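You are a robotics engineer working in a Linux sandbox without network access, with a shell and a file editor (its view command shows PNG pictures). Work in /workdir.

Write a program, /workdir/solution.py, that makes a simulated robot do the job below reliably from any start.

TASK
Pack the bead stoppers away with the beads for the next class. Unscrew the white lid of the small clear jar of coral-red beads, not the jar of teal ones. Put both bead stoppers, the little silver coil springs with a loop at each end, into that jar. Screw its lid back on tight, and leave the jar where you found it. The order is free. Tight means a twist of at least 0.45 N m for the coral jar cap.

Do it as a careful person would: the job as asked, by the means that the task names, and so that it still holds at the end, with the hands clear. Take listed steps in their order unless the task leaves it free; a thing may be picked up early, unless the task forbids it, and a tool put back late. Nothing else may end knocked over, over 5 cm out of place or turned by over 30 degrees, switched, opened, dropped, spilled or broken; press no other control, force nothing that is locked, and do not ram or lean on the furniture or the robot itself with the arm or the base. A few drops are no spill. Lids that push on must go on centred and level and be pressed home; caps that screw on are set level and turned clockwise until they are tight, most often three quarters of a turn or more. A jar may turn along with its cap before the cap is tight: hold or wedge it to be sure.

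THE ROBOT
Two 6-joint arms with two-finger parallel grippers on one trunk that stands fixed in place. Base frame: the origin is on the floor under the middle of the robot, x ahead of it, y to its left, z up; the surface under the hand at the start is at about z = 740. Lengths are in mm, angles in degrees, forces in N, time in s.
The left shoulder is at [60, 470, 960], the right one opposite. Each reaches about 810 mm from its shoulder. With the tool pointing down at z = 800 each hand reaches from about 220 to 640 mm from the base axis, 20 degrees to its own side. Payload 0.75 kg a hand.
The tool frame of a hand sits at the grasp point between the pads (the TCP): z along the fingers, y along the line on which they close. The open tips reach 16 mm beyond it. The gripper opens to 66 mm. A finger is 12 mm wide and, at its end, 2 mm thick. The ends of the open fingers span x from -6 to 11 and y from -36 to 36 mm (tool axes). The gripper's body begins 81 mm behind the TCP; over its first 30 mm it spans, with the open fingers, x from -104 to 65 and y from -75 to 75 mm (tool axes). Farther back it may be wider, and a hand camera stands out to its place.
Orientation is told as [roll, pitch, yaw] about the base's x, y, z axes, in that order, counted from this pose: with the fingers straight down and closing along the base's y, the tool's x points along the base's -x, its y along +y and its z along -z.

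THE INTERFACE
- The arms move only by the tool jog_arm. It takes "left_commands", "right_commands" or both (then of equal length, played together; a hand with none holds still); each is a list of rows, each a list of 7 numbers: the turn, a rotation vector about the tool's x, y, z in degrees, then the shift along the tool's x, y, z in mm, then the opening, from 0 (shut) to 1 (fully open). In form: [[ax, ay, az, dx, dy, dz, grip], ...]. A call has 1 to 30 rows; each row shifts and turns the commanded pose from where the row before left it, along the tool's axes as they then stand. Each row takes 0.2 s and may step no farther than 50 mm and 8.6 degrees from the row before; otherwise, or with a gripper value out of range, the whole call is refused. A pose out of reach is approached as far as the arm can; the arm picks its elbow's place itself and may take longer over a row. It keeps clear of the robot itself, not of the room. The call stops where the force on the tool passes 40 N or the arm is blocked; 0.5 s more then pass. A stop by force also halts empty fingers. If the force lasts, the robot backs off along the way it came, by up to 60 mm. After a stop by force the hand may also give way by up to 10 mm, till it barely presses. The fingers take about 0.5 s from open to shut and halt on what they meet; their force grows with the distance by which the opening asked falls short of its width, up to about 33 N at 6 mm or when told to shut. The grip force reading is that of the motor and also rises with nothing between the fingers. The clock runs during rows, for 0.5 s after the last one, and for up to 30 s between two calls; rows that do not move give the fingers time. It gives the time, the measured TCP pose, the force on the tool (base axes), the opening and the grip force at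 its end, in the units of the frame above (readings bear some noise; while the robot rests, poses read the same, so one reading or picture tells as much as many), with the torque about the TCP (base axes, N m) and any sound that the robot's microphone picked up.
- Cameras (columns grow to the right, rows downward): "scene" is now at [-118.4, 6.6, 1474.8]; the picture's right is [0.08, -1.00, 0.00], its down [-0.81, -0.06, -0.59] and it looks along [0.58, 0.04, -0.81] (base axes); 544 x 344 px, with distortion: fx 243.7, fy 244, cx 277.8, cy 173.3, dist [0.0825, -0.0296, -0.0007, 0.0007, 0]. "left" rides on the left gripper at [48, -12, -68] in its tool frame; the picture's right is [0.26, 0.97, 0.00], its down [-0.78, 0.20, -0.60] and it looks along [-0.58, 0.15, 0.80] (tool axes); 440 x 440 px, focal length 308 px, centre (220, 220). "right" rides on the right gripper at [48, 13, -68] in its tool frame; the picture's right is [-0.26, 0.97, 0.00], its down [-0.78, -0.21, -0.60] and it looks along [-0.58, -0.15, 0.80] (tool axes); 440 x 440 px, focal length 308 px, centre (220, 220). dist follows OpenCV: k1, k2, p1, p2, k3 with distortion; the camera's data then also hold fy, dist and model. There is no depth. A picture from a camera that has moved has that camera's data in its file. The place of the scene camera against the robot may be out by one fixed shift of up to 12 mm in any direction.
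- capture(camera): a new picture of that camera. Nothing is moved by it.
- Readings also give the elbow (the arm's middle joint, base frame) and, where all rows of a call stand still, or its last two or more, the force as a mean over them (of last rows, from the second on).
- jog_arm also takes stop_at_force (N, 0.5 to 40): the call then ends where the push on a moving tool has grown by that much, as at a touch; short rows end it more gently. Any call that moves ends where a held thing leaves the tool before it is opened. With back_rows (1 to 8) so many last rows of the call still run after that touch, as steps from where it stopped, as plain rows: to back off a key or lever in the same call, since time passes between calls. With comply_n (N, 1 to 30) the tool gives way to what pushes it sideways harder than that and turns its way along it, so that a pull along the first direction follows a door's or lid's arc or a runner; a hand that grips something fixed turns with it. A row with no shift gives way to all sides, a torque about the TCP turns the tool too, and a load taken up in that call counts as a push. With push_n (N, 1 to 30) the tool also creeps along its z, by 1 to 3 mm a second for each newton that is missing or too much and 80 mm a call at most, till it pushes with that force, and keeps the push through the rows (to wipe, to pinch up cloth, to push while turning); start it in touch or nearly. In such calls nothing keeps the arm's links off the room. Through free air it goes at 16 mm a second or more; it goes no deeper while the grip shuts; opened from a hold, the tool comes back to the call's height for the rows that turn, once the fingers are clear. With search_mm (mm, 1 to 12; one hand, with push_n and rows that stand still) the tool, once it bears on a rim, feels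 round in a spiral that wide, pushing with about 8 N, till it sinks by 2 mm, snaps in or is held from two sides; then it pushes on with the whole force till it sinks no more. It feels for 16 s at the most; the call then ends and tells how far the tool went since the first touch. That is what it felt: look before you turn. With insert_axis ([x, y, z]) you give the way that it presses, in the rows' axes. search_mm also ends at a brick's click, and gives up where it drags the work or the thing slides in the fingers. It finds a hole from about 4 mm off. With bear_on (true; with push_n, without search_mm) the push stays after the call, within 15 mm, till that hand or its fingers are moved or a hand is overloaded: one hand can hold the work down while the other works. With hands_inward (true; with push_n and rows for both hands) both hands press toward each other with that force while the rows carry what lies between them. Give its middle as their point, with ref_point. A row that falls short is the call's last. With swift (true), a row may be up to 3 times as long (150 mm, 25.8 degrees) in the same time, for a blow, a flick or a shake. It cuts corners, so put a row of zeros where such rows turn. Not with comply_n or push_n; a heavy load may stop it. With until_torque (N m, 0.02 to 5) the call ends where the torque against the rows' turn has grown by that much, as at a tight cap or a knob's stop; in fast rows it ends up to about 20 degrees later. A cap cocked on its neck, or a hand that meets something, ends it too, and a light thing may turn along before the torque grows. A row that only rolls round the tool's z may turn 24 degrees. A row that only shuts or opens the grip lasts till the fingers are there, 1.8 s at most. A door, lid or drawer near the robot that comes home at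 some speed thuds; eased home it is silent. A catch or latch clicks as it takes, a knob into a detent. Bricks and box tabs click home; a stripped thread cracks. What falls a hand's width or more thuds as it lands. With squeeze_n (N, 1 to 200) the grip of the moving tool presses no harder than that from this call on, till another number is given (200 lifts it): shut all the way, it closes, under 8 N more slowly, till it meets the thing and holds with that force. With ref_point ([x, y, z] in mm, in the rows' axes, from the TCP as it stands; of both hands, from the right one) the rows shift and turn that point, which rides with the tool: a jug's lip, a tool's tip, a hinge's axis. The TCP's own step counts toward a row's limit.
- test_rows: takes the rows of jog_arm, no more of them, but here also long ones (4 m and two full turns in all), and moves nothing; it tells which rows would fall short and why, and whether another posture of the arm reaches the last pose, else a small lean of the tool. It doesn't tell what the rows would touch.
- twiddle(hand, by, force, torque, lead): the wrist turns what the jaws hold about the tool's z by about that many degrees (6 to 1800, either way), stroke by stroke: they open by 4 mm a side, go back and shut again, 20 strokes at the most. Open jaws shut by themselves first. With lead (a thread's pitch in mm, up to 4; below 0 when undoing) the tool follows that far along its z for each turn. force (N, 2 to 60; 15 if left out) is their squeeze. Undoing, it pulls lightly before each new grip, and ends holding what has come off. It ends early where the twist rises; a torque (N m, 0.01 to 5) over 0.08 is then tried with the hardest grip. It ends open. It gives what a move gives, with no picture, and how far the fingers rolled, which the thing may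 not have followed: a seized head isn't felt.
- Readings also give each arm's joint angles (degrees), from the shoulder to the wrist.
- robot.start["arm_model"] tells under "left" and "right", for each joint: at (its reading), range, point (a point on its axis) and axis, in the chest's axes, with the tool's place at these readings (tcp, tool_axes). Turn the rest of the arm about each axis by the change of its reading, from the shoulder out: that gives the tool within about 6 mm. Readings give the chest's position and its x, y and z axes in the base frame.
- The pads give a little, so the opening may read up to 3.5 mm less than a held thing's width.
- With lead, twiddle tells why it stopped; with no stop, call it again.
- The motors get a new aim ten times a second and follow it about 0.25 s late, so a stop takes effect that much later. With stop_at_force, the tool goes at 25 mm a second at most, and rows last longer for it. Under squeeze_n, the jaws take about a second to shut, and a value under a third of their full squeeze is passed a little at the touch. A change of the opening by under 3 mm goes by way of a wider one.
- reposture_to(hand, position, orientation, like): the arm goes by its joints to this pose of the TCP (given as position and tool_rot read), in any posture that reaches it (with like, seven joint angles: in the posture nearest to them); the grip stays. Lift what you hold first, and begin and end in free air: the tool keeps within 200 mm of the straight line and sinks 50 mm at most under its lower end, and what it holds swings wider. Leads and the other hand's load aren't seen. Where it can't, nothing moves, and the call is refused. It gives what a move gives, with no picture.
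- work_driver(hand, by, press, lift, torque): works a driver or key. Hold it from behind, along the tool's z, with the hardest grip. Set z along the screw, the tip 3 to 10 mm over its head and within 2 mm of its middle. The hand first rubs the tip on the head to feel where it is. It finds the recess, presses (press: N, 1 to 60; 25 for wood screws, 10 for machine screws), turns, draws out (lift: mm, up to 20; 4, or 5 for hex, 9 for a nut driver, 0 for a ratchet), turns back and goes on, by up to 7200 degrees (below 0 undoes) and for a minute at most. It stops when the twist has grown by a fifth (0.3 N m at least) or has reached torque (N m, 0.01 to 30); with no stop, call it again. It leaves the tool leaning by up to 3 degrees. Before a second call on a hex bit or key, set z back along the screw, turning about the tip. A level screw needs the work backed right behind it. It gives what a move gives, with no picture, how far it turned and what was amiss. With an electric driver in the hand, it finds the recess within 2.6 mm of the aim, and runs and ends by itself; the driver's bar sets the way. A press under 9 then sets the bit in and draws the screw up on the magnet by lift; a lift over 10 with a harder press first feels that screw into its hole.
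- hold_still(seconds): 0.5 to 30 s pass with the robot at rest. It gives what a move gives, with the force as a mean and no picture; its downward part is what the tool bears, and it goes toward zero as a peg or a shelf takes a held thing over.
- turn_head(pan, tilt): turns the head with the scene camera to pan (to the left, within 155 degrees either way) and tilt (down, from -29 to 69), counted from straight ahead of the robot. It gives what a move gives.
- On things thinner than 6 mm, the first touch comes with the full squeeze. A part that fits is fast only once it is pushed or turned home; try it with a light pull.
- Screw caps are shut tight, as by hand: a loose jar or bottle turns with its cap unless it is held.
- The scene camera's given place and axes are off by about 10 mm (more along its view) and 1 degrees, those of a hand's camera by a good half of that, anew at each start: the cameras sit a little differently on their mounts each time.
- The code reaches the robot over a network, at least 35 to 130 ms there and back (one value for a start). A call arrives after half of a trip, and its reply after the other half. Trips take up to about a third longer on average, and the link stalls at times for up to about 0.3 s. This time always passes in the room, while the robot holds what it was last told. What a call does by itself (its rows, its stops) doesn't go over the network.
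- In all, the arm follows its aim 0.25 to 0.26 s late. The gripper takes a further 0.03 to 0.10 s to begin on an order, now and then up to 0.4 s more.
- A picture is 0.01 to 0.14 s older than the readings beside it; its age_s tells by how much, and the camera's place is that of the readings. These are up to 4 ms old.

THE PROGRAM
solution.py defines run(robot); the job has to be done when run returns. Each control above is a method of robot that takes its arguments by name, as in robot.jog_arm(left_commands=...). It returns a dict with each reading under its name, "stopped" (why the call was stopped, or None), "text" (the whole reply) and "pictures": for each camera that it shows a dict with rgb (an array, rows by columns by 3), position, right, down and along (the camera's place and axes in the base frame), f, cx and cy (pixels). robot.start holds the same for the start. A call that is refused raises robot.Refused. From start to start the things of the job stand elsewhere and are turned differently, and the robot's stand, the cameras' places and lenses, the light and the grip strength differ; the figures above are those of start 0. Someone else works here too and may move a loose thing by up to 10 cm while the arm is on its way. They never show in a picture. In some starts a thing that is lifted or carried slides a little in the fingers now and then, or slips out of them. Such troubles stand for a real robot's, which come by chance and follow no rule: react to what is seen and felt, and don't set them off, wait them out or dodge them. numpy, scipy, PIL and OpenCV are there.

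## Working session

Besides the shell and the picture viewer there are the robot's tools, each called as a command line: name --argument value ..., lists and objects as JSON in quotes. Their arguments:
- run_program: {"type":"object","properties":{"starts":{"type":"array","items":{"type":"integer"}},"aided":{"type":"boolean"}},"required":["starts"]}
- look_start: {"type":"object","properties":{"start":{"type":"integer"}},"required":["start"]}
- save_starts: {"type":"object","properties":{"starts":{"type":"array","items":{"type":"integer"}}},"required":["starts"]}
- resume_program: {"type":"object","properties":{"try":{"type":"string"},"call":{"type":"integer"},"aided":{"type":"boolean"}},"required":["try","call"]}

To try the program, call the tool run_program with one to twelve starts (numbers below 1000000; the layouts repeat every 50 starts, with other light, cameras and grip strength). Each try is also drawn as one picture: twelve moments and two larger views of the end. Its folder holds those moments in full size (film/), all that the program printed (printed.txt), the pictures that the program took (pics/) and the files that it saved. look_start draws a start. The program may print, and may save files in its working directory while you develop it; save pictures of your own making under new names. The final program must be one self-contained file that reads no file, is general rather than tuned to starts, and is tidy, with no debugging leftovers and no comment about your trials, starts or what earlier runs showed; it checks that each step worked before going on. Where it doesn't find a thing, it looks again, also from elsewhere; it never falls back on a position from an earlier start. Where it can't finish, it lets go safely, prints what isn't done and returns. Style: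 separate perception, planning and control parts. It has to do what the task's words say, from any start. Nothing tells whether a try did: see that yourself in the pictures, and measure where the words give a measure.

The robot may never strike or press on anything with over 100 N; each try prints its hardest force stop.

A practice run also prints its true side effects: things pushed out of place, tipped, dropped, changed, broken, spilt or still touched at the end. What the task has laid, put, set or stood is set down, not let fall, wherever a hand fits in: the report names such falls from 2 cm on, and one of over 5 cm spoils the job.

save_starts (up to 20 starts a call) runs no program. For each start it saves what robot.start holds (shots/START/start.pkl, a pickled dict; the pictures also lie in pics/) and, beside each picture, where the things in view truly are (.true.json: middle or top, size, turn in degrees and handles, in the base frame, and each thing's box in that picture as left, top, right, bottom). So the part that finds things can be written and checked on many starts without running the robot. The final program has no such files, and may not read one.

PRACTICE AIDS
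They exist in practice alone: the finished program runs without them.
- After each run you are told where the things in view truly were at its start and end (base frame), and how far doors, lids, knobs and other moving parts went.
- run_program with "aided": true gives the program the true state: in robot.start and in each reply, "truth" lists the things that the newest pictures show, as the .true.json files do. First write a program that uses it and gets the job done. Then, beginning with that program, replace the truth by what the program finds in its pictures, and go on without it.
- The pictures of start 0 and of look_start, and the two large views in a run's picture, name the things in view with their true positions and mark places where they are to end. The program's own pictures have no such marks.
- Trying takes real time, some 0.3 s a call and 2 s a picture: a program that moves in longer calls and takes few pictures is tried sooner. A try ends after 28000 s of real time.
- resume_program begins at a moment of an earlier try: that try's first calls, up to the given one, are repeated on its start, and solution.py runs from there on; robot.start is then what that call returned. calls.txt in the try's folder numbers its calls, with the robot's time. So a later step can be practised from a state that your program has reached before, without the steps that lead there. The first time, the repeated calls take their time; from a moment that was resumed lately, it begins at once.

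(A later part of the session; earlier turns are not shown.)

```bash
cd /workdir && cat src/50_task.py | sed -n 1,380p
```

```text
# ---------------------------------------------------------------------------------------------------------------------
# The job
# ---------------------------------------------------------------------------------------------------------------------

STOPPER_COUNT = 2
THREAD_PITCH, THREAD_TURN = 3.5, 255.0
SEATED_HEIGHT = 3.5                     # of a lid that rests on the neck, over its place when closed
TIGHT_TORQUE, TORQUE_MARGIN = 0.45, 0.15        # the margin is for the wrist's friction, which grows with the load
SNUG_TORQUE, AIMED_TORQUE = 0.3, 0.76
EDGE_ON_AREA, PLAIN_AREA = 50.0, 150.0  # square mm that a stopper in the jar covers: at the least, and beyond doubt


class LostSight(Failure):
    """A thing is not where it was last seen."""


class Mark:
    """The middle of the closed lid as an arm finds it in one posture, with the hand's lean there."""

    def __init__(self, arm, centre):
        self.arm, self.centre, self.lean = arm, centre, arm.lean

    def recall(self, drift=0.0):
        self.arm.lean = self.lean
        return self.centre + drift


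def see_lid(arm, guess, spread):
    """The lid near the guess; if it doesn't show, the hand backs off a little and looks again."""
    lid = find_lid(arm.look(), guess, spread)
    if lid is None:
        lid = find_lid(arm.look(), guess, spread + 15, tilt_spread=8)
    if lid is None and not arm.holding:
        arm.move(arm.pose.advanced(-15), step=8)
        lid = find_lid(arm.look(), guess, spread + 15)
    if lid is None:
        raise LostSight(f"the {arm.side} camera doesn't find the lid")
    return lid


def count_near(point, places):
    return sum(np.linalg.norm(point - place) < 30 for place in places)


def attempt(step, undo, times=3):
    """Run step; where it loses sight of something, undo it and start it afresh."""
    for times_left in reversed(range(times)):
        try:
            return step()
        except LostSight:
            undo()
            if not times_left:
                raise


class Jar:
    """Finding, holding, opening and closing the jar."""

    def __init__(self, rig, left, right):
        self.rig, self.left, self.right = rig, left, right
        self.front = self.side = self.mouth = self.top = None       # marks for the four postures at the jar
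        self.front_pose = self.release_pitch = None                 # the left hand's stand-off; its slant at the mouth
        self.seat = None                                            # the closed lid, in the holding left hand's frame
        self.seat_over_beads = None                                 # the way from the beads to there
        self.home = None                                            # where the right hand first found the lid
        self.drift = np.zeros(3)                                    # how far the jar has moved since it was marked
        self.lid_state = "untouched"

    @property
    def centre(self):
        return self.top.centre + self.drift

    # --- Finding it --------------------------------------------------------------------------------------------------

    def guesses(self):
        """Places where the lid may be: where it was, then by the head's camera, then by a sweep of the left hand."""
        def within_reach(view):
            places = [place + UP * BEADS_UNDER_LID for place, _ in coral_patches(view, LID_Z - BEADS_UNDER_LID)]
            return [place for place in places if np.linalg.norm(place - left.kinematics.shoulder) < 850 and
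                    np.linalg.norm(place - right.kinematics.shoulder) < 700]

        left, right = self.left, self.right
        if self.home is not None:
            yield self.home
        yield from within_reach(self.rig.scene_view())
        for pan in (-20, 10):
            self.rig.call("turn_head", pan=pan, tilt=55)
            yield from within_reach(self.rig.scene_view())
        for point in plan_survey((330, 470), (-200, 0, 200), LID_Z, left.pose.p):
            right.stand_aside(point)
            view = left.look_at(point, 300)
            yield from within_reach(view) if view else []

    def find(self):
        """Find coral beads under a white lid with the left camera; gives roughly the lid's middle."""
        for guess in self.guesses():
            self.right.stand_aside(guess)
            view = self.left.look_at(guess - UP * 20, 230)
            beads = view and locate_beads(view, guess - UP * BEADS_UNDER_LID, 150)
            if beads is not None and is_white(view, Lid(beads + UP * BEADS_UNDER_LID)):
                return beads + UP * BEADS_UNDER_LID
        raise Failure("the jar of coral beads wasn't found")

    def mark_front(self, guess):
        """Note where the jar is for the stand-off from which the left camera will watch it."""
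        left = self.left
        self.front_pose = plan_view(left.kinematics, left.mount, guess - UP * 30, 200)
        if self.front_pose is None:
            raise Failure("the jar is out of the left hand's reach")
        left.swing(self.front_pose)
        left.settle(self.front_pose, 3)
        beads = locate_beads(left.look(), guess - UP * BEADS_UNDER_LID, 60)
        if beads is None:
            raise LostSight("the left camera doesn't find the jar")
        self.front, self.drift = Mark(left, beads + UP * BEADS_UNDER_LID), np.zeros(3)

    def mark_mouth(self, centre):
        """While the lid is on and easy to see, note where the jar is for the posture that will fill it. Where the lid
        doesn't stand out from what lies behind it, look from higher or lower."""
        left, places = self.left, list(IN_SIGHT)
        self.release_pitch = plan_release_pitch(left.kinematics, centre)
        for _ in range(7):
            left.swing(Pose.placing(places[0], centre, left.lean @ facing(left.kinematics, centre, self.release_pitch)))
            lid = find_lid(left.look(), Lid(centre), (6, 30, 2.5), tilt_spread=2)
            if lid is None:
                places.append(places.pop(0))
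                continue
            expected, centre = centre, left.level_by(lid).centre
            if np.linalg.norm(centre - expected) < 5:
                self.mouth = Mark(left, centre)
                left.swing(self.front_pose)
                return
        left.swing(self.front_pose)
        raise LostSight("the left camera gets no clear view of the lid")

    def inspect(self):
        """See from the front where the open jar stands now; gives that view and where the beads are in it."""
        left = self.left
        expected = self.front.recall(self.drift) - UP * BEADS_UNDER_LID
        for _ in range(3):
            pose = self.front_pose.shifted(self.drift)
            left.swing(pose)
            left.settle(pose, 2.5)
            view = left.look()
            beads = locate_beads(view, expected, 130)
            if beads is not None:
                surprise = np.linalg.norm(beads - expected)
                self.drift, expected = self.drift + beads - expected, beads
                if surprise < 8:
                    return view, beads
        raise Failure("the open jar is no longer in sight")

    # --- The left hand on the jar ------------------------------------------------------------------------------------

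    def go_beside(self, centre):
        """Bring the left hand level with the jar, short of it; gives the lid as seen from there."""
        left = self.left
        grip = plan_jar_grip(left.kinematics, centre)
        left.swing(grip.advanced(-115).shifted(UP * 25))
        left.settle(grip.advanced(-80), 4)
        guess = nearest_beads(left.look(), centre - UP * BEADS_UNDER_LID) + UP * BEADS_UNDER_LID
        if np.linalg.norm(guess - centre) > 100:
            raise LostSight("the jar isn't in front of the left hand")
        left.settle(plan_jar_grip(left.kinematics, guess).advanced(-75), 8)
        return left.level_by(see_lid(left, Lid(guess), 25))

    def hold_closed(self, centre):
        left = self.left
        lid = self.go_beside(centre)
        for back, within in ((24, 2.0), (0, 1.5)):
            left.settle(plan_jar_grip(left.kinematics, lid.centre).advanced(-back), within, step=12)
            lid = left.level_by(see_lid(left, lid, 7))
        self.clasp(lid.centre)
        self.seat = see_lid(left, lid, 5).seen_from(left.pose)
        self.side = Mark(left, left.pose.outward(self.seat.centre))
        beads = locate_beads_beside(left.look(), self.side.centre - UP * BEADS_UNDER_LID)
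        self.seat_over_beads = None if beads is None else self.side.centre - beads

    def hold_open(self):
        left = self.left
        self.inspect()
        centre = self.side.recall(self.drift)
        grip = plan_jar_grip(left.kinematics, centre)
        left.swing(grip.advanced(-115).shifted(UP * 25))
        for back, within in ((65, 4.0), (24, 1.5)):
            left.settle(grip.advanced(-back), within)
        centre = self.centre_by_beads(centre)
        self.clasp(centre)
        self.note_seat(centre)

    def centre_by_beads(self, guess):
        """The middle of the closed lid, going by the beads before the left hand; the guess if they don't tell."""
        if self.seat_over_beads is None:
            return guess
        beads = locate_beads_beside(self.left.look(), guess - self.seat_over_beads)
        return guess if beads is None else beads + self.seat_over_beads

    def note_seat(self, guess):
        """Note how high and how deep the jar lies in the left hand; sideways the fingers centre it."""
        centre = self.left.pose.inward(self.centre_by_beads(guess))
        self.seat = Lid([centre[0], self.seat.centre[1], centre[2]], self.seat.axis)

    def clasp(self, centre):
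        left = self.left
        grip = plan_jar_grip(left.kinematics, centre)
        left.settle(grip, 1.3, step=8)
        if np.linalg.norm((left.pose.p - grip.p) * [1, 1, 0.6]) > 5:
            raise LostSight("the left hand doesn't get round the jar")
        left.set_grip(0)
        if abs(left.opening - 2 * JAR_RADIUS) > 7:
            raise LostSight("the left hand missed the jar")

    def unclasp(self):
        """If the left hand is beside the jar, open it and draw it back."""
        left = self.left
        held = left.pose
        if held.p[2] < LID_Z and held.R[2, 2] > -0.4:
            left.set_grip(FULL_OPENING)
            left.move(held.advanced(-65), step=12)
            left.move(held.advanced(-115).shifted(UP * 50))

    # --- The right hand on the lid -----------------------------------------------------------------------------------

    def grip_lid(self, lid, roll):
        """Take the lid from above, with the wrist at that roll."""
        right = self.right
        if np.linalg.norm(right.pose.p - lid.centre) > 60:
            right.swing(Pose(lid.centre + UP * 70, facing(right.kinematics, lid.centre, 90)))
            lid = right.level_by(see_lid(right, lid, 35))
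        right.roll(roll - right.joints[5], pace=20)
        for _ in range(3):
            right.settle(plan_lid_grip(right.pose, lid).advanced(-24), 2.0, step=10)
            lid = see_lid(right, lid, 10)
            grip = plan_lid_grip(right.pose, lid)
            right.settle(grip.advanced(-18), 1.2, step=5)
            right.move(grip, step=4, pressing=True)
            if right.pose.p[2] < grip.p[2] + 7:
                break
        else:
            raise LostSight("the right fingers land on top of the lid")
        lid = see_lid(right, lid, 6)
        right.settle(plan_lid_grip(right.pose, lid), 1.2)
        right.set_grip(0)
        if abs(right.opening - 2 * LID_RADIUS) > 5:
            raise LostSight("the right hand missed the lid")
        return lid

    def let_go_of_lid(self, height):
        self.right.set_grip(FULL_OPENING)
        self.right.move(self.right.pose.advanced(-height), step=8)

    def regrip_lid(self, roll):
        lid = LID_IN_HAND.carried_by(self.right.pose)
        self.let_go_of_lid(20)
        attempt(lambda: self.grip_lid(lid, roll), undo=lambda: self.let_go_of_lid(20))

    def check_lid_held(self):
        if not self.right.holding:
            raise LostSight("the lid has slipped out of the right hand")

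    def lid_in_hand(self):
        """The held lid in the right hand's frame."""
        right = self.right
        self.check_lid_held()
        lid = find_lid(right.look(), LID_IN_HAND.carried_by(right.pose), 12, tilt_spread=10)
        return lid.seen_from(right.pose) if lid else LID_IN_HAND

    def find_fallen_lid(self):
        """Look for the lid on the jar, then on the table under the right hand's way."""
        right, (x, y, _) = self.right, self.centre
        survey = plan_survey((x - 60, x + 80), (y - 130, y - 270, y - 410), TABLE_Z + LID_HEIGHT / 2, right.pose.p)
        for point in [self.centre, *survey]:
            view = right.look_at(point, 250)
            lid = view and find_lid(view, Lid(point), (100, 100, 10), least_support=0.86)
            if lid:
                return lid
        raise Failure("the lid has slipped out of the right hand and wasn't found again")

    def regain_lid(self):
        """Take up the lid that has slipped out of the right hand, while the left one holds the jar."""
        right = self.right
        right.rise()
        right.set_grip(FULL_OPENING)
        lid = self.find_fallen_lid()
        on_jar = lid.centre[2] > LID_Z - 25
        if not on_jar and not can_take_lid(right.kinematics, lid.centre, self.centre):
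            raise Failure("the lid has fallen where the right hand can't get at it")
        attempt(lambda: self.grip_lid(lid, -ROLL_RANGE if on_jar else 0), undo=lambda: self.let_go_of_lid(65))
        if on_jar:
            self.unscrew()
        right.rise()

    def lid_over_seat(self, height):
        """The place at that height over the closed lid's, and the held lid: as the left camera sees it, or else by the
        right hand's reckoning."""
        seat = self.seat.carried_by(self.left.pose)
        goal = Lid(seat.centre + seat.axis * height, seat.axis)
        for spread, tilt_spread in ((12, 3), (22, 7)):
            lid = find_lid(self.left.look(), goal, spread, tilt_spread, least_support=0.68)
            if lid:
                return goal, lid
        lid = self.lid_in_hand().carried_by(self.right.pose)
        return goal, Lid(seat.centre + lid.centre - self.centre, lid.axis)

    def lid_lies_at(self, height, within):
        goal, lid = self.lid_over_seat(height)
        return abs(lid.centre[2] - goal.centre[2]) < within and angle_between(lid.axis, goal.axis) < 4

    def shift(self, shift):
        """Set the closed jar, which the right hand holds by its lid, down a little to one side."""
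        right = self.right
        start = right.pose
        right.settle(start.shifted(UP * 5), 2, step=3)
        right.settle(start.shifted(UP * 5 + shift), 1.5, step=5)
        right.move(start.shifted(shift - UP * 2), step=2, pressing=True)

    # --- Opening -----------------------------------------------------------------------------------------------------

    def open(self):
        attempt(self.take_hold, undo=self.let_go)
        self.unscrew()
        attempt(self.carry_lid_aside, undo=self.regain_lid)
        self.unclasp()

    def take_hold(self):
        """Get the jar into the left hand and its lid into the right one; shift it first if it is too far for that."""
        left, right = self.left, self.right
        from_afar = self.find()
        from_side = self.go_beside(from_afar).centre
        shift = plan_jar_shift(left.kinematics, from_side, left.lean)
        left.move(left.pose.advanced(-40).shifted(UP * 25))
        if shift.any():
            found = self.grip_lid(Lid(from_afar), 0).centre
            self.home = found if self.home is None else self.home
            self.shift(shift)
            self.let_go_of_lid(60)
            right.stand_aside(from_afar)
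        self.mark_front(from_afar + shift)
        self.mark_mouth(from_side + shift)
        self.hold_closed(from_side + shift)
        self.top = Mark(right, self.grip_lid(Lid(from_afar + shift), ROLL_RANGE).centre)
        self.home = self.top.centre if self.home is None else self.home

    def unscrew(self):
        """Turn the wrist back to its end and lift the lid. If that wasn't enough, go on with a light twist only."""
        right = self.right
        self.lid_state = "loose"
        for most_torque in (3.0, 0.4, 0.4):
            right.roll(-ROLL_RANGE - right.joints[5], THREAD_PITCH, until_torque=most_torque)
            turned = right.pose
            right.move(turned.advanced(-11), step=3)
            goal, lid = self.lid_over_seat(13)
            if lid.centre[2] > goal.centre[2] - 6:
                self.lid_state = "off"
                return
            right.move(turned, step=3, pressing=True)
            self.regrip_lid(ROLL_RANGE)
        raise Failure("the lid doesn't come off")

    def carry_lid_aside(self):
        self.right.move(self.right.pose.shifted(UP * 20), step=10)
        self.right.stand_aside(self.centre)
        self.check_lid_held()

    # --- Closing -----------------------------------------------------------------------------------------------------

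    def close(self):
        attempt(self.hold_open, undo=self.unclasp)
        for _ in range(3):
            attempt(self.seat_lid, undo=self.regain_lid)
            if self.screw_on():
                self.put_home()
                return
            self.unscrew()
            self.note_seat(self.left.pose.outward(self.seat.centre))
        raise Failure("the lid doesn't go on straight")

    def seat_lid(self):
```

```bash
cd /workdir && cat src/50_task.py | sed -n 380,720p
```

```text
    def seat_lid(self):
        """Bring the lid over the jar, line it up by the left camera and set it on the neck."""
        right = self.right
        centre = self.top.recall(self.drift)
        if np.linalg.norm(right.pose.p - centre) > 60:
            over = Pose(centre + UP * 35, facing(right.kinematics, centre, 90))
            right.swing_joints(np.r_[right.kinematics.posture(right.as_read(over))[:5], -ROLL_RANGE])
        in_hand = self.lid_in_hand()
        right.settle(plan_lid_grip(right.pose, Lid(centre + UP * 15), in_hand), 2, step=8)
        for search_width in (3.0, 4.5, 6.0, 8.0):
            if self.lower_lid(self.line_up_lid(in_hand), search_width):
                break
            right.move(right.pose.shifted(UP * 8), step=3)
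            self.note_seat(self.left.pose.outward(self.seat.centre))
        else:
            raise Failure("the lid doesn't sit on the neck")
        self.lid_state = "loose"
        in_hand = self.lid_in_hand()
        if np.linalg.norm(in_hand.centre[:2]) > 2.5 or angle_between(in_hand.axis, LID_IN_HAND.axis) > 4:
            right.roll(20, THREAD_PITCH)
            self.regrip_lid(-ROLL_RANGE)

    def line_up_lid(self, in_hand):
        """Bring the lid level and 11 mm over its closed place; gives the shift that is still missing."""
        right = self.right
        for tries_left in reversed(range(5)):
            self.check_lid_held()
            goal, lid = self.lid_over_seat(11)
            miss = goal.centre - lid.centre
            if not tries_left or np.linalg.norm(miss[:2]) < 0.9 and angle_between(lid.axis, goal.axis) < 1.5:
                return miss
            target = Lid(right.pose.outward(in_hand.centre) + miss, goal.axis)
            right.settle(plan_lid_grip(right.pose, target, Lid(in_hand.centre, right.pose.R.T @ lid.axis)), 0.9, step=5)

    def lower_lid(self, miss, search_width):
        """Lower the lined-up lid, feeling round if it lands on the rim; tells whether it sits on the neck."""
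        right = self.right
        right.move(right.pose.shifted(miss - UP * 11), step=2, pressing=True)
        if self.lid_lies_at(SEATED_HEIGHT, 2.0):
            return True
        self.check_lid_held()
        right.feel_round(search_width, push=7.0)
        return self.lid_lies_at(SEATED_HEIGHT, 2.0)

    def screw_on(self):
        """Turn the lid clockwise until it is tight; tells whether it went down straight."""
        right = self.right
        turned, drag = 0.0, 0.2
        while turned < 2.5 * THREAD_TURN:
            if right.joints[5] > ROLL_RANGE - 35:
                self.regrip_lid(-ROLL_RANGE)
            start = right.joints[5]
            room, free = ROLL_RANGE - 25 - start, THREAD_TURN - 50 - turned
            if free > 10:
                stopped = right.roll(min(room, free), THREAD_PITCH, until_torque=0.35)
                drag = drag if stopped else np.clip(right.twist, 0.08, 0.3)
            else:
                stopped = right.roll(room, THREAD_PITCH, pace=3, until_torque=0.25)
            if stopped and self.tighten(SNUG_TORQUE, drag) > SNUG_TORQUE:
                if not self.lid_lies_at(0, 2.0):
                    return False
                if self.tighten(AIMED_TORQUE, drag) > TIGHT_TORQUE + TORQUE_MARGIN:
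                    self.lid_state = "tight"
                    return True
                self.lid_state, turned = "shut, but not tight", turned + THREAD_TURN / 2
            turned += max(right.joints[5] - start, 10)
        return self.lid_state != "loose"

    def tighten(self, aim, drag):
        """Wind the wrist up degree by degree until the torque reaches aim or grows no more; gives the greatest torque
        beyond the wrist's own drag. The lid moves in jerks, so only the mean over three steps counts."""
        right = self.right
        twists, peak, steps_since_peak = [0.0, 0.0], 0.0, 0
        while peak <= aim and steps_since_peak < 8 and len(twists) < 40 and right.joints[5] < ROLL_RANGE + 5:
            right.roll(1.0)
            twists.append(right.twist - drag)
            torque = np.mean(twists[-3:])
            peak, steps_since_peak = (torque, 0) if torque > peak else (peak, steps_since_peak + 1)
        return peak

    def put_home(self):
        """Let go of the closed jar, and set it back if it has strayed from where it was found."""
        right = self.right
        self.let_go_of_lid(25)
        self.unclasp()
        for _ in range(3):
            lid = see_lid(right, Lid(LID_IN_HAND.carried_by(right.pose.advanced(25)).centre), 12)
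            self.drift = lid.centre - self.top.centre
            if np.linalg.norm((self.home - lid.centre)[:2]) < 5:
                break
            self.shift((self.home - self.grip_lid(lid, 0).centre) * [1, 1, 0])
            self.let_go_of_lid(25)
        self.let_go()

    def let_go(self):
        """Take both hands away from the jar."""
        if self.right.pose.p[2] < LID_Z + 50:
            self.let_go_of_lid(60)
        self.unclasp()


class Picker:
    """One hand's work on the table: finding stoppers, picking them up and laying things down."""

    FAINT, CLEAR = 0.055, 0.075         # scores of a stopper from afar

    def __init__(self, arm, other_arm, jar, survey_xs, survey_ys):
        self.arm, self.other_arm, self.jar = arm, other_arm, jar
        self.survey_xs, self.survey_ys = np.array(survey_xs), np.array(survey_ys)
        self.hints, self.examined, self.misses, self.given_up = [], [], [], []
        self.misjudged = None           # a stopper that lay otherwise than it seemed from afar, as seen from close by

    def look_at(self, point):
        self.other_arm.stand_aside(point)
        return self.arm.look_at(point, 270)

    def note(self, view, half_width=160):
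        """Keep what may be stoppers on the table as hints; gives the clear ones that are still worth a try."""
        found = find_stoppers(view, view.sighted(TABLE_Z + COIL_RADIUS), half_width, self.FAINT)
        found = [stopper for stopper in found if not count_near(stopper.centre, self.given_up)]
        for stopper in found:
            if not count_near(stopper.centre, self.hints + (self.examined if stopper.score < self.CLEAR else [])):
                self.hints.append(stopper.centre)
        return [stopper for stopper in found if stopper.score > self.CLEAR]

    def fetch(self):
        """Look at the hinted places, then all round the jar, and pick up the first stopper that can be had; gives its
        outline in the tool frame, or None."""
        jar = self.jar.centre
        survey = plan_survey(jar[0] + self.survey_xs, jar[1] + self.survey_ys, TABLE_Z, self.arm.pose.p)
        self.examined, self.misses = [], []
        for _ in range(25):
            if not self.hints and not survey:
                break
            point = (self.hints or survey).pop(0)
            self.examined.append(point)
            view = self.look_at(point)
            found = self.note(view) if view else []
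            load = self.try_for(found[0]) if found else None
            if load is not None:
                return load
        return None

    def try_for(self, stopper):
        """Pick the stopper up or else draw it nearer; gives what pick gives. If it stays on the table, it is noted for
        another try, or given up after several."""
        self.hints = [hint for hint in self.hints if not count_near(hint, [stopper.centre])]
        if self.misjudged and count_near(self.misjudged.centre, [stopper.centre]):
            stopper, self.misjudged = self.misjudged, None
        axes = plan_pick(self.arm.kinematics, stopper, self.jar.centre)
        load = None if axes is None else self.pick(stopper, axes)
        if load is None:
            place = self.draw_nearer(stopper) if axes is None else stopper.centre
            self.misses.append(place)
            if count_near(place, self.misses) < 4:
                self.hints.insert(0, place)
            else:
                self.given_up.append(place)
        return load

    def pick(self, stopper, axes):
        """Pinch the stopper across its coil and lift it; gives its outline in the tool frame, or None."""
        arm, load = self.arm, None
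        stopper = self.pinch(stopper, axes, PICK_OPENING)
        if stopper and arm.holding and arm.opening < 18:
            on_table = Pose(np.r_[arm.pose.p[:2], pick_pose(stopper, axes).p[2]], arm.pose.R)
            load = on_table.inward(stopper_points(stopper))
        elif stopper:
            arm.set_grip(PICK_OPENING)
        arm.rise(CARRY_Z)
        if load is None or not arm.holding:
            arm.rise()
            arm.set_grip(FULL_OPENING)
            return None
        return load - [0, load[:24, 1].mean(), 0]

    def draw_nearer(self, stopper):
        """Move a stopper that can't be picked up as it lies, just above the table; gives where to look for it."""
        arm = self.arm
        plan = plan_draw(arm.kinematics, stopper.centre, self.jar.centre)
        if plan is None:
            return stopper.centre
        axes, shift = plan
        if self.pinch(stopper, axes, WIDE_OPENING) and arm.holding:
            lifted = arm.pose.shifted(UP * 9)
            arm.move(lifted, step=4)
            arm.move(lifted.shifted(shift), step=10)
            arm.touch_down(rows=7)
        place = np.r_[arm.pose.p[:2], stopper.centre[2]]
        arm.set_grip(WIDE_OPENING)
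        arm.rise()
        arm.set_grip(FULL_OPENING)
        return place

    def pinch(self, stopper, axes, opening):
        """Come down to the stopper picture by picture, set the fingertips on the table and close them; gives the
        stopper as last seen, or None if it is gone or lies another way."""
        arm = self.arm
        self.other_arm.stand_aside(stopper.centre)
        arm.swing(at_travel_height(stand_off(pick_pose(stopper, axes), 60)))
        for distance, within, spread in ((60, 4.0, 35), (26, 2.0, 10), (HOVER, 1.5, 6)):
            arm.settle(stand_off(pick_pose(stopper, axes), distance), within, step=max(12, distance / 3), tries=4)
            heading, stopper = stopper.heading, track_stopper(arm.look(), stopper, spread)
            if stopper is None or abs(wrapped(stopper.heading - heading, 180)) > 35:
                self.misjudged = stopper
                return None
            axes = turn(UP * wrapped(stopper.heading - heading, 180)) @ axes
            if arm.opening > opening + 5:
                arm.set_grip(opening)
        arm.settle(stand_off(pick_pose(stopper, axes), HOVER), 1.4, step=8, tries=4)
        arm.move(pick_pose(stopper, axes), step=4, pressing=True)
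        arm.touch_down()
        arm.shut_softly()
        return stopper

    def lay_down(self, toward):
        """Lay what the hand holds on bare table beside the jar, on the side toward that point; gives the place."""
        arm, jar = self.arm, self.jar.centre
        place = np.r_[jar[:2] + 170 * unit((toward - jar)[:2]), TABLE_Z + COIL_RADIUS]
        arm.rise()
        view = self.look_at(place)
        spot = view and Stopper(find_bare_spot(view, place, 40), bearing(place - arm.kinematics.shoulder), 1.0)
        axes = spot and plan_pick(arm.kinematics, spot, jar)
        if axes is None:
            raise Failure(f"the {arm.side} hand finds no place for what it holds")
        pose = pick_pose(spot, axes)
        arm.swing(at_travel_height(pose))
        arm.settle(pose.shifted(UP * 28), 4)
        arm.move(pose.shifted(UP * 16), step=4, pressing=True)
        arm.touch_down(rows=9)
        arm.set_grip(arm.opening + 16)
        arm.rise()
        arm.set_grip(FULL_OPENING)
        return spot.centre


class Job:
    """The whole job: the left hand packs, and the right one passes over what the left one can't pick up."""

    def __init__(self, robot):
        rig = Rig(robot)
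        self.left, self.right = Arm(rig, "left"), Arm(rig, "right")
        self.jar = Jar(rig, self.left, self.right)
        self.packer = Picker(self.left, self.right, self.jar, (-70, 80), (360, 200, 40, -120))
        self.helper = Picker(self.right, self.left, self.jar, (-60, 100), (100, -60, -220))
        self.packed = 0

    def do(self):
        for arm in (self.left, self.right):
            arm.renew_aim()
            arm.calibrate_camera()
        self.packer.note(self.left.look(), half_width=220)
        for rounds_left in reversed(range(3)):
            self.jar.open()
            more_in_reach = self.pack()
            self.jar.close()
            if self.packed == STOPPER_COUNT or not rounds_left or not (more_in_reach or self.pass_over()):
                return

    def pack(self):
        """Put stoppers into the open jar; tells whether it had to stop with some still within the left hand's reach."""
        contents = self.jar.inspect()
        for _ in range(4 * STOPPER_COUNT):
            load = self.packer.fetch()
            if load is None:
                return False
            let_go = any(self.left.holding and self.put_in(load) for _ in range(3))
            if self.left.holding:
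                self.packer.hints.insert(0, self.packer.lay_down(self.left.kinematics.shoulder))
                return True
            self.left.set_grip(FULL_OPENING)
            before, contents = contents, self.jar.inspect()
            self.packed += changed_area(before, contents) > (EDGE_ON_AREA if let_go else PLAIN_AREA)
            if self.packed == STOPPER_COUNT:
                return False
        return True

    def put_in(self, load):
        """Lower the stopper into the jar's mouth and let it go there; tells whether it got that far."""
        arm, jar = self.left, self.jar
        arm.carry_low(jar.front_pose.shifted(jar.drift), jar.centre)
        jar.inspect()
        opening = max(arm.opening + 7, 20.0)
        mouth = jar.mouth.recall(jar.drift) + UP * RIM_OVER_LID
        pose = plan_release(mouth, arm.lean @ facing(arm.kinematics, mouth, jar.release_pitch), load, opening)
        if not arm.holding or not reaches(arm.kinematics, arm.as_read(pose), stretch=0.985):
            return False
        arm.swing(pose.shifted(UP * 52))
        arm.move(pose.shifted(UP * 34), step=8)
        if arm.settle(pose.shifted(UP * 18), 2.0, step=8, tries=4):
            arm.settle(pose, 2.5, step=5, tries=4)
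        arrived = arm.holding and np.linalg.norm((arm.pose.p - pose.p) * [1, 1, 0.4]) < 6
        if arrived:
            arm.set_grip(opening)
        arm.move(Pose([*arm.pose.p[:2], pose.p[2] + 35], arm.pose.R), step=8)
        return arrived

    def pass_over(self):
        """With the jar closed, lay a stopper where the left hand can have it; tells whether there was one."""
        self.left.swing_joints(self.left.rest_joints)
        self.helper.hints, self.helper.given_up = self.packer.given_up, []
        for _ in range(3):
            if self.helper.fetch() is None:
                return False
            place = self.helper.lay_down(self.left.kinematics.shoulder)
            view = self.helper.look_at(place)
            if view and any(np.linalg.norm(found.centre - place) < 60 for found in self.helper.note(view)):
                self.packer.hints, self.packer.given_up = [place], []
                return True
        return False

    def wind_down(self):
        """Put down whatever is held and take the hands clear."""
        self.jar.unclasp()
        if self.left.holding:
            self.packer.lay_down(self.left.kinematics.shoulder)
        self.left.rise()
        if self.right.holding and (self.jar.lid_state == "off" or self.right.opening < LID_RADIUS):
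            self.left.swing_joints(self.left.rest_joints)
            self.helper.lay_down(self.right.kinematics.shoulder)
        self.jar.let_go()

    def undone(self):
        """What is left of the job, in words."""
        things = [] if self.jar.lid_state == "tight" else [f"the lid is {self.jar.lid_state}"]
        if self.packed < STOPPER_COUNT:
            things.append(f"{STOPPER_COUNT - self.packed} of {STOPPER_COUNT} stoppers were not seen to go into the jar")
        return things


def run(robot):
    job = Job(robot)
    for step in (job.do, job.wind_down):
        try:
            step()
        except Exception as trouble:                # whatever went wrong, the hands still have to let go
            print(f"Stopped: {trouble}.")
    undone = job.undone()
    print(f"Not done: {'; '.join(undone)}." if undone else "Both stoppers are in the jar and its lid is tight.")
```

```bash
cd /workdir && cat src/30_planning.py src/40_control.py
```

```text
# ---------------------------------------------------------------------------------------------------------------------
# Planning
# ---------------------------------------------------------------------------------------------------------------------

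JAR_IN_HAND = np.array([PAD_X, 0.0, 10.0])      # where the held point of each thing lies in the tool frame
LID_IN_HAND = Lid([0.0, 0.0, 9.3], -UP)
COIL_IN_HAND = np.array([PAD_X, 0.0, TIP_Z - COIL_RADIUS])
IN_SIGHT = ((8, 0, 60), (19, 0, 60), (-8, 0, 72))       # places ahead of the fingers and within the picture
HOLD_UNDER_LID, HOLD_PITCH = 40.0, 9.0
PICK_OPENING, WIDE_OPENING = 25.0, 48.0         # for a stopper in line with the fingers, and for one that isn't
HOVER = 14.0
DRAW_LENGTH = 90.0
CARRY_Z = TABLE_Z + 65.0                        # at this height a stopper passes over the flat things on the table
TRAVEL_Z = LID_Z + 45.0                         # at this height a hand passes over the jar
LONGEST_SHIFT = 26.0                            # the jar stands safely this far toward a corner of its block
ROLL_RANGE = 163.0


def reaches(kinematics, pose, stretch=0.945, least_wrist=-180.0):
    """Whether the arm can move finely there: clear of its stops, within that share of its length and with its wrist
    bent down by at least that much."""
    if np.linalg.norm(pose.advanced(-kinematics.hand_length).p - kinematics.shoulder) > stretch * kinematics.arm_length:
        return False
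    joints = kinematics.posture(pose)
    within = np.all((joints > kinematics.limits[:, 0] + 4) & (joints < kinematics.limits[:, 1] - 4))
    return within and joints[4] > least_wrist and np.linalg.norm(kinematics.forward(joints).p - pose.p) < 1


def hand_points(opening):
    """Points all over the fingers, the gripper's body and its camera, in the tool frame."""
    def box(*spans):
        return list(itertools.product(*(np.linspace(low, high, int((high - low) / 15) + 2) for low, high in spans)))

    fingers = [finger_section(opening, side, back) for side in (-1, 1) for back in range(0, 100, 5)]
    return np.vstack([*fingers, box((-104, 65), (-75, 75), (-180, -81)), box((25, 75), (-40, 40), (-81, -55))])


def clearance(pose, hand, jar):
    """How far those points of the hand stay from the jar and its block on their way straight down to pose, and the
    ones behind the fingers from the table."""
    points = pose.outward(hand) - jar
    distance, height = np.linalg.norm(points[:, :2], axis=1), points[:, 2]
    from_jar = np.hypot(np.clip(distance - JAR_RADIUS, 0, None), np.clip(height - LID_HEIGHT, 0, None))
    from_block = np.abs(points[:, :2]).max(1) - BLOCK_SIZE / 2
    from_table = height[hand[:, 2] < -50] + jar[2] - TABLE_Z
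    return min(np.where(height < 10 - JAR_HEIGHT, from_block, from_jar).min(), from_table.min())


def facing(kinematics, point, pitch):
    """Tool axes with the fingers pointing from the shoulder toward point, that many degrees below level."""
    return attitude(0, pitch - 90, bearing(point - kinematics.shoulder))


def at_travel_height(pose):
    return pose.shifted(UP * max(TRAVEL_Z - pose.p[2], 0.0))


def plan_view(kinematics, mount, point, distance):
    """A pose from which the camera sees point, clear of the fingers and as steeply as it can: from that distance, or
    from farther off if the hand would be too low."""
    sight = mount.R @ SIGHT
    for pitch in range(110, 35, -5):
        pose = Pose.placing(mount.p + distance * sight, point, facing(kinematics, point, pitch))
        ray = pose.R @ sight
        pose = pose.shifted(ray * max(TRAVEL_Z - 10 - pose.p[2], 0.0) / ray[2])
        if reaches(kinematics, pose):
            return pose
    return None


def plan_survey(xs, ys, z, first):
    """A grid of points to look at, each the nearest to the one before."""
    points, route = [np.array([x, y, z]) for x in xs for y in ys], [first]
    while points:
        route.append(points.pop(int(np.argmin(np.linalg.norm(np.array(points) - route[-1], axis=1)))))
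    return route[1:]


def plan_jar_grip(kinematics, lid_centre):
    """The hand around the jar's wall, from the side."""
    return Pose.placing(JAR_IN_HAND, lid_centre - UP * HOLD_UNDER_LID, facing(kinematics, lid_centre, HOLD_PITCH))


def plan_jar_shift(kinematics, lid_centre, lean):
    """The least shift of the jar that lets this arm hold it, as a vector."""
    for distance in np.arange(0, LONGEST_SHIFT + 1, 2.0):
        shift = distance * unit(np.sign(kinematics.shoulder - lid_centre) * [1, 1, 0])
        grip = plan_jar_grip(kinematics, lid_centre + shift)
        if reaches(kinematics, Pose(grip.p, lean.T @ grip.R), stretch=0.97):
            break
    return shift


def plan_lid_grip(hand, lid, in_hand=LID_IN_HAND):
    """The pose, rolled as the hand is now, that brings in_hand (in the tool frame) onto lid."""
    return Pose.placing(in_hand.centre, lid.centre, turn_onto(hand.R @ in_hand.axis, lid.axis) @ hand.R)


def can_take_lid(kinematics, centre, jar):
    """Whether the upright hand gets down to a lid that lies beside the jar."""
    pose = Pose.placing(LID_IN_HAND.centre, centre, facing(kinematics, centre, 90))
    return clearance(pose, hand_points(FULL_OPENING), jar) > 10 and reaches(kinematics, pose, stretch=0.97)


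def pick_pose(stopper, axes):
    """The hand with these axes and with its fingers on both sides of the coil."""
    return Pose.placing(COIL_IN_HAND, stopper.centre, axes)


def stand_off(pose, distance):
    """That far short of pose: a little above it, then back along the fingers, so that it stays in view."""
    return pose.shifted(UP * HOVER).advanced(HOVER - distance)


def plan_pick(kinematics, stopper, jar, opening=PICK_OPENING):
    """Tool axes for the pick that are as upright as the reach and the jar allow; None if there are none. The hand may
    lean far along the coil but little across it, as both fingertips must get down to the table."""
    usual, hand = facing(kinematics, stopper.centre, 90)[:, 0], hand_points(opening)
    choices = []
    for along, across, roll in itertools.product(range(-40, 41, 5), range(-10, 11, 5), (0, 180)):
        axes = attitude(across, 0, stopper.heading) @ turn([0, along, 0]) @ turn(UP * roll)
        choices.append((abs(along) + 2.5 * abs(across) - 12 * usual @ axes[:, 0], axes))
    choices.sort(key=lambda choice: choice[0])
    for stretch, least_clearance, least_wrist in ((0.945, 20, 22), (0.97, 5, 18)):
        for _, axes in choices:
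            pose = pick_pose(stopper, axes)
            if clearance(pose, hand, jar) > least_clearance and reaches(kinematics, pose, stretch, least_wrist):
                return axes
    return None


def plan_draw(kinematics, centre, jar):
    """Tool axes with which to take hold of a stopper whichever way it lies, and a shift along the table that brings it
    nearer to the shoulder or clear of the jar; None if there are none."""
    hand, outward = hand_points(WIDE_OPENING), bearing(centre - kinematics.shoulder)
    for aside in (0, 30, -30, 60, -60, 90):
        axes = plan_pick(kinematics, Stopper(centre, outward + aside, 1.0), jar, WIDE_OPENING)
        for veer in (0, 30, -30, 60, -60) if axes is not None else ():
            shift = turn(UP * (outward + veer)) @ [-DRAW_LENGTH, 0.0, 0.0]
            way = [Pose.placing(COIL_IN_HAND, centre + share * shift, axes) for share in (0.25, 0.5, 0.75, 1.0)]
            clear_of_table_edge = centre[0] + shift[0] > min(centre[0], jar[0] - 90)
            if clear_of_table_edge and all(clearance(pose, hand, jar) > 8 for pose in way):
                return axes, shift
    return None


def plan_low_way(kinematics, joints, target, jar):
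    """Joint angles that lead to target and gain their height as late as the jar allows; None if it is in the way."""
    goal, hand = kinematics.posture(target), hand_points(PICK_OPENING)
    for height_power in (3, 2, 1):
        path = kinematics.sweep(joints, goal, height_power)
        if all(clearance(kinematics.forward(step), hand, jar) > 35 for step in path):
            return path
    return None


def stopper_points(stopper):
    """Points on the outside of the stopper's coil (the first 24) and loops."""
    c, s, zero = ring(1.0, 12).T
    parts = [np.c_[zero + end * COIL_LENGTH / 2, COIL_RADIUS * c, COIL_RADIUS * s] for end in (-1, 1)]
    parts += [np.c_[end * LOOP_ALONG + LOOP_RADII[0] * c, LOOP_ACROSS + LOOP_RADII[1] * s, zero] for end in (-1, 1)]
    return Pose(stopper.centre, turn(UP * stopper.heading)).outward(np.vstack(parts))


def plan_release_pitch(kinematics, mouth):
    """A slant at which the arm reaches over the jar's mouth and a stopper goes in end first."""
    for pitch in range(46, 19, -3):
        if reaches(kinematics, Pose.placing(COIL_IN_HAND, mouth, facing(kinematics, mouth, pitch))):
            break
    return pitch


def plan_release(mouth, axes, load, opening):
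    """The pose with the load (points in the tool frame) centred in the jar, as deep as the opened fingers can go."""
    spread = load @ axes.T
    over_rim = Pose(mouth - (spread.min(0) + spread.max(0)) / 2, axes)
    fingers = np.vstack([finger_section(opening, side, back) for side in (-1, 1) for back in range(62)])
    fingers = over_rim.outward(fingers) - mouth
    over_wall = np.linalg.norm(fingers[:, :2], axis=1) > MOUTH_RADIUS - 2.0
    return over_rim.shifted(UP * (3.0 - fingers[over_wall, 2].min()))


# ---------------------------------------------------------------------------------------------------------------------
# Control
# ---------------------------------------------------------------------------------------------------------------------

class Rig:
    """The robot with its latest readings."""

    def __init__(self, robot):
        self.robot, self.reading = robot, dict(robot.start)

    def call(self, control, **arguments):
        reply = getattr(self.robot, control)(**arguments)
        self.reading.update({key: value for key, value in reply.items() if key != "pictures"})
        return reply

    def picture(self, camera):
        return self.call("capture", camera=camera)["pictures"][camera]

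    def scene_view(self):
        picture = self.picture("scene")
        return View(picture, stated_camera(picture))


class Arm:
    """One arm with its gripper and camera.

    Friction holds each joint still until its aim is far enough ahead of it. The arm adds that lead to every move and
    takes it back afterwards, so that the joints don't creep; it learns their sag as it goes. The hand's true attitude
    differs from the one that is read; lean is the turn between the two, as last measured by the camera.
    """

    ROW_SHIFT, ROW_TURN, ROWS = 45.0, 8.0, 30
    END_MARGINS = np.outer([1.0, 0.4, 1.0, 1.0, 1.0, 6.0], [1, -1])
    GREATEST_SAG = np.array([1.5, 5.0, 4.0, 2.0, 3.0, 2.0])

    def __init__(self, rig, side):
        self.rig, self.side = rig, side
        self.kinematics = Kinematics(rig.robot.start, side)
        self.lean, self.grip = np.eye(3), 1.0
        self.aim, self.sag = self.read_pose, np.zeros(6)
        self.sag_when_sure = self.sag           # kept while the commanded pose is only a guess; else None
        self.stated_mount = self.read_pose.inverse() @ stated_camera(rig.robot.start["pictures"][side])
        self.mount, self.rest_joints = None, self.joints

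    def read(self, name):
        return self.rig.reading[f"{self.side}_{name}"]

    @property
    def read_pose(self):
        return Pose(self.read("position"), attitude(*self.read("tool_rot")))

    @property
    def pose(self):
        pose = self.read_pose
        return Pose(pose.p, self.lean @ pose.R)

    @property
    def joints(self):
        return self.kinematics.inverse(self.read_pose, np.array(self.read("joint angles"))[self.kinematics.moving])

    @property
    def opening(self):
        return self.read("opening")

    @property
    def holding(self):
        return self.grip == 0 and self.opening > 4.5

    @property
    def twist(self):
        """The torque against a clockwise turn, as seen from above."""
        return self.read("ft_torque")[2]

    def as_read(self, pose):
        return Pose(pose.p, self.lean.T @ pose.R)

    def look(self):
        return View(self.rig.picture(self.side), self.pose @ self.mount, self.pose, self.opening)

    def look_at(self, point, distance):
        """A view of point from about that distance; None if the arm can't get there."""
        pose = plan_view(self.kinematics, self.mount, point, distance)
        if pose is None:
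            return None
        self.swing(pose)
        return self.look()

    def level_by(self, lid):
        """Correct the hand's attitude by a lid that is known to be level; gives the lid in the corrected frame."""
        in_hand = lid.seen_from(self.pose)
        self.lean = turn_onto(lid.axis, UP) @ self.lean
        return in_hand.carried_by(self.pose)

    def _dead_band(self):
        reach = np.linalg.norm((self.pose.p - self.kinematics.shoulder)[:2])
        return np.array([0.12, 0.5 + 0.001 * reach, 0.38, 0.12, 0.18, 0.08])

    def _rows(self, aims):
        """Rows through these aims, none of them longer than a row may be."""
        rows = []
        for aim in aims:
            start, spin = self.aim, turn_vector(aim.R @ self.aim.R.T)
            count = int(max(np.linalg.norm(aim.p - start.p) / self.ROW_SHIFT, np.linalg.norm(spin) / self.ROW_TURN)) + 1
            for share in np.arange(1, count + 1) / count:
                following = Pose(start.p + share * (aim.p - start.p), turn(share * spin) @ start.R)
                step = self.aim.inverse() @ following
                rows.append([*turn_vector(step.R), *step.p, self.grip])
                self.aim = following
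        return rows

    def play(self, rows, **options):
        """Run rows; gives the reason if they ended early."""
        for first in range(0, len(rows), self.ROWS):
            batch = np.array(rows[first:first + self.ROWS], float).tolist()
            reply = self.rig.call("jog_arm", **{f"{self.side}_commands": batch}, **options)
            stopped = reply["stopped"] or next((key for key in reply if "out of reach" in key), None)
            if stopped:
                self._guess_aim(self.read_pose)
                return stopped
        return None

    def _guess_aim(self, pose):
        self.aim = pose
        if self.sag_when_sure is None:
            self.sag_when_sure = self.sag

    def renew_aim(self):
        """After a touch or a stop the commanded pose is only roughly known. In free air, set it anew."""
        if self.sag_when_sure is not None:
            with contextlib.suppress(self.rig.robot.Refused):
                self.reposture(self.joints)

    def _aim_at(self, joints):
        return self.kinematics.forward(np.clip(joints, *(self.kinematics.limits + self.END_MARGINS).T))

    def _follow(self, path, pressing=False, **options):
        """Go through a list of joint angles, allowing for friction. Unless the move is to end pressing on something,
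        relax afterwards and learn from where the joints come to rest."""
        band, aims, previous, way = self._dead_band(), [], self.joints, np.zeros(6)
        for joints in path:
            way = np.clip(way + (joints - previous) / 0.08, -1, 1)
            aims.append(self._aim_at(joints + self.sag + band * way))
            previous = joints
        aims += [aims[-1]] * 2
        if pressing:
            return self.play(self._rows(aims), **options)
        stopped = self.play(self._rows(aims + [self._aim_at(previous + self.sag)]), **options)
        if not stopped:
            short = np.where(np.abs(way) > 0.99, previous - self.joints, 0.0)
            self.sag = np.clip(self.sag + 0.8 * short, -self.GREATEST_SAG, self.GREATEST_SAG)
        return stopped

    def move(self, target, step=25.0, **options):
        """Move along a straight line, by step mm a row."""
        start, target = self.read_pose, self.as_read(target)
        spin = turn_vector(target.R @ start.R.T)
        count = int(max(np.linalg.norm(target.p - start.p) / step, np.linalg.norm(spin) / 6.5)) + 1
        path = [self.joints]
        for share in np.arange(1, count + 1) / count:
            waypoint = Pose(start.p + share * (target.p - start.p), turn(share * spin) @ start.R)
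            path.append(self.kinematics.inverse(waypoint, path[-1]))
        return self._follow(path[1:], **options)

    def reposture(self, joints):
        """Have the robot go to these joint angles by itself. Unlike rows, this always gets past a straight wrist, and
        it leaves the commanded pose exactly known."""
        sag = self.sag if self.sag_when_sure is None else self.sag_when_sure
        pose, like = self._aim_at(joints + sag), np.array(self.read("joint angles"))
        like[self.kinematics.moving] = joints
        reply = self.rig.call("reposture_to", hand=self.side, position=pose.p.tolist(),
                              orientation=attitude_angles(pose.R).tolist(), like=like.tolist())
        self.aim, self.sag, self.sag_when_sure = pose, sag, None
        if reply["stopped"]:
            self._guess_aim(self.read_pose)

    def swing_joints(self, goal):
        """Move all joints together to goal. In a nearly straight arm friction alone can read as a push, so after a stop
        the arm goes on for as long as each try brings it nearer."""
        nearest = np.inf
        for _ in range(8):
            self.renew_aim()
            stopped = self._follow(self.kinematics.sweep(self.joints, goal))
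            if not stopped:
                return
            if "out of reach" in stopped and abs(self.joints[4]) < 8:
                self.reposture(goal)
                return
            before, nearest = nearest, np.linalg.norm(goal - self.joints)
            if nearest > before - 2.5:
                break
        raise Failure(f"the {self.side} arm is blocked")

    def swing(self, target):
        """Move by the joints into the arm's plain posture for target."""
        self.swing_joints(self.kinematics.posture(self.as_read(target)))

    def stand_aside(self, place):
        """Swing about the shoulder to this arm's own side of that place, out of the other hand's way."""
        shoulder, waist_axis = self.kinematics.shoulder, self.kinematics.axes[0]
        outward, offset = np.sign(shoulder[1]), (place - shoulder)[:2]
        swing = bearing(offset) + outward * np.degrees(250 / np.linalg.norm(offset)) - bearing(self.pose.p - shoulder)
        if outward * swing > 1:
            self.swing_joints(self.joints + [swing * waist_axis[2], 0, 0, 0, 0, 0])

    def rise(self, z=TRAVEL_Z):
        """Go straight up to that height, slowly at first."""
        if self.pose.p[2] < TABLE_Z + 50:
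            self.move(self.pose.shifted(UP * 25), step=8)
        if self.pose.p[2] < z - 15:
            self.move(self.pose.shifted(UP * (z - self.pose.p[2])))

    def carry_low(self, target, jar):
        """Head for target close above the table, so that what slips doesn't fall far; rise if the jar is in the way."""
        self.renew_aim()
        path = plan_low_way(self.kinematics, self.joints, self.as_read(target), jar)
        if path is None or self._follow(path):
            self.rise()

    def settle(self, target, within=1.2, step=25.0, tries=6):
        """Move straight to target and correct what is left; tells whether it came near."""
        stops = 0
        for _ in range(tries):
            miss = self.pose.inverse() @ target
            if stops > 1 or np.linalg.norm(miss.p) < within and np.linalg.norm(turn_vector(miss.R)) < 0.7 * within:
                break
            stops += bool(self.move(target, step))
        return np.linalg.norm(self.pose.p - target.p) < 2.5 * within

    def roll(self, angle, lead=0.0, pace=7.5, **options):
        """Turn the wrist about the tool's z, going along it by lead mm for each whole turn."""
        count = int(abs(angle) / pace) + 1
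        step = Pose(UP * lead * angle / 360 / count, turn(UP * angle / count))
        for _ in range(count):
            self.aim = self.aim @ step
        return self.play([[0, 0, angle / count, *step.p, self.grip]] * count, **options)

    def touch_down(self, rows=5):
        """Creep straight down until the hand bears lightly on something."""
        start = self.pose
        if not self.play([[0, 0, 0, 0, 0, 0, self.grip]] * rows, push_n=2.0, insert_axis=(-UP @ start.R).tolist()):
            self._guess_aim(self.aim.shifted(UP * (self.pose.p[2] - start.p[2] - 1.5)))

    def feel_round(self, width, push):
        """Press along the tool's z and feel round in a spiral until what is held sinks in."""
        self.play([[0, 0, 0, 0, 0, 0, self.grip]] * 3, push_n=push, search_mm=width)
        self._guess_aim(self.read_pose)

    def set_grip(self, opening, **options):
        self.grip = float(np.clip(opening / FULL_OPENING, 0, 1))
        rows = [[0, 0, 0, 0, 0, 0, self.grip]] * 2
        if self.play(rows, **options):
            self.play(rows, **options)

    def shut_softly(self):
        """Close with little force, so that fingertips on the table don't jerk the hand; then squeeze."""
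        for squeeze in (10.0, 200.0):
            self.set_grip(0, squeeze_n=squeeze)

    def calibrate_camera(self):
        """Find where the camera truly sits on the hand, trying other backgrounds if need be."""
        picture = self.rig.robot.start["pictures"][self.side]
        for roll in (25, -50, 75, -100, None):
            self.mount = calibrate_mount(picture, self.stated_mount, FULL_OPENING)
            if self.mount is not None:
                return
            if roll is not None:
                self.set_grip(FULL_OPENING)
                self.roll(roll)
                picture = self.rig.picture(self.side)
        raise Failure(f"the {self.side} camera doesn't show its fingers")
```

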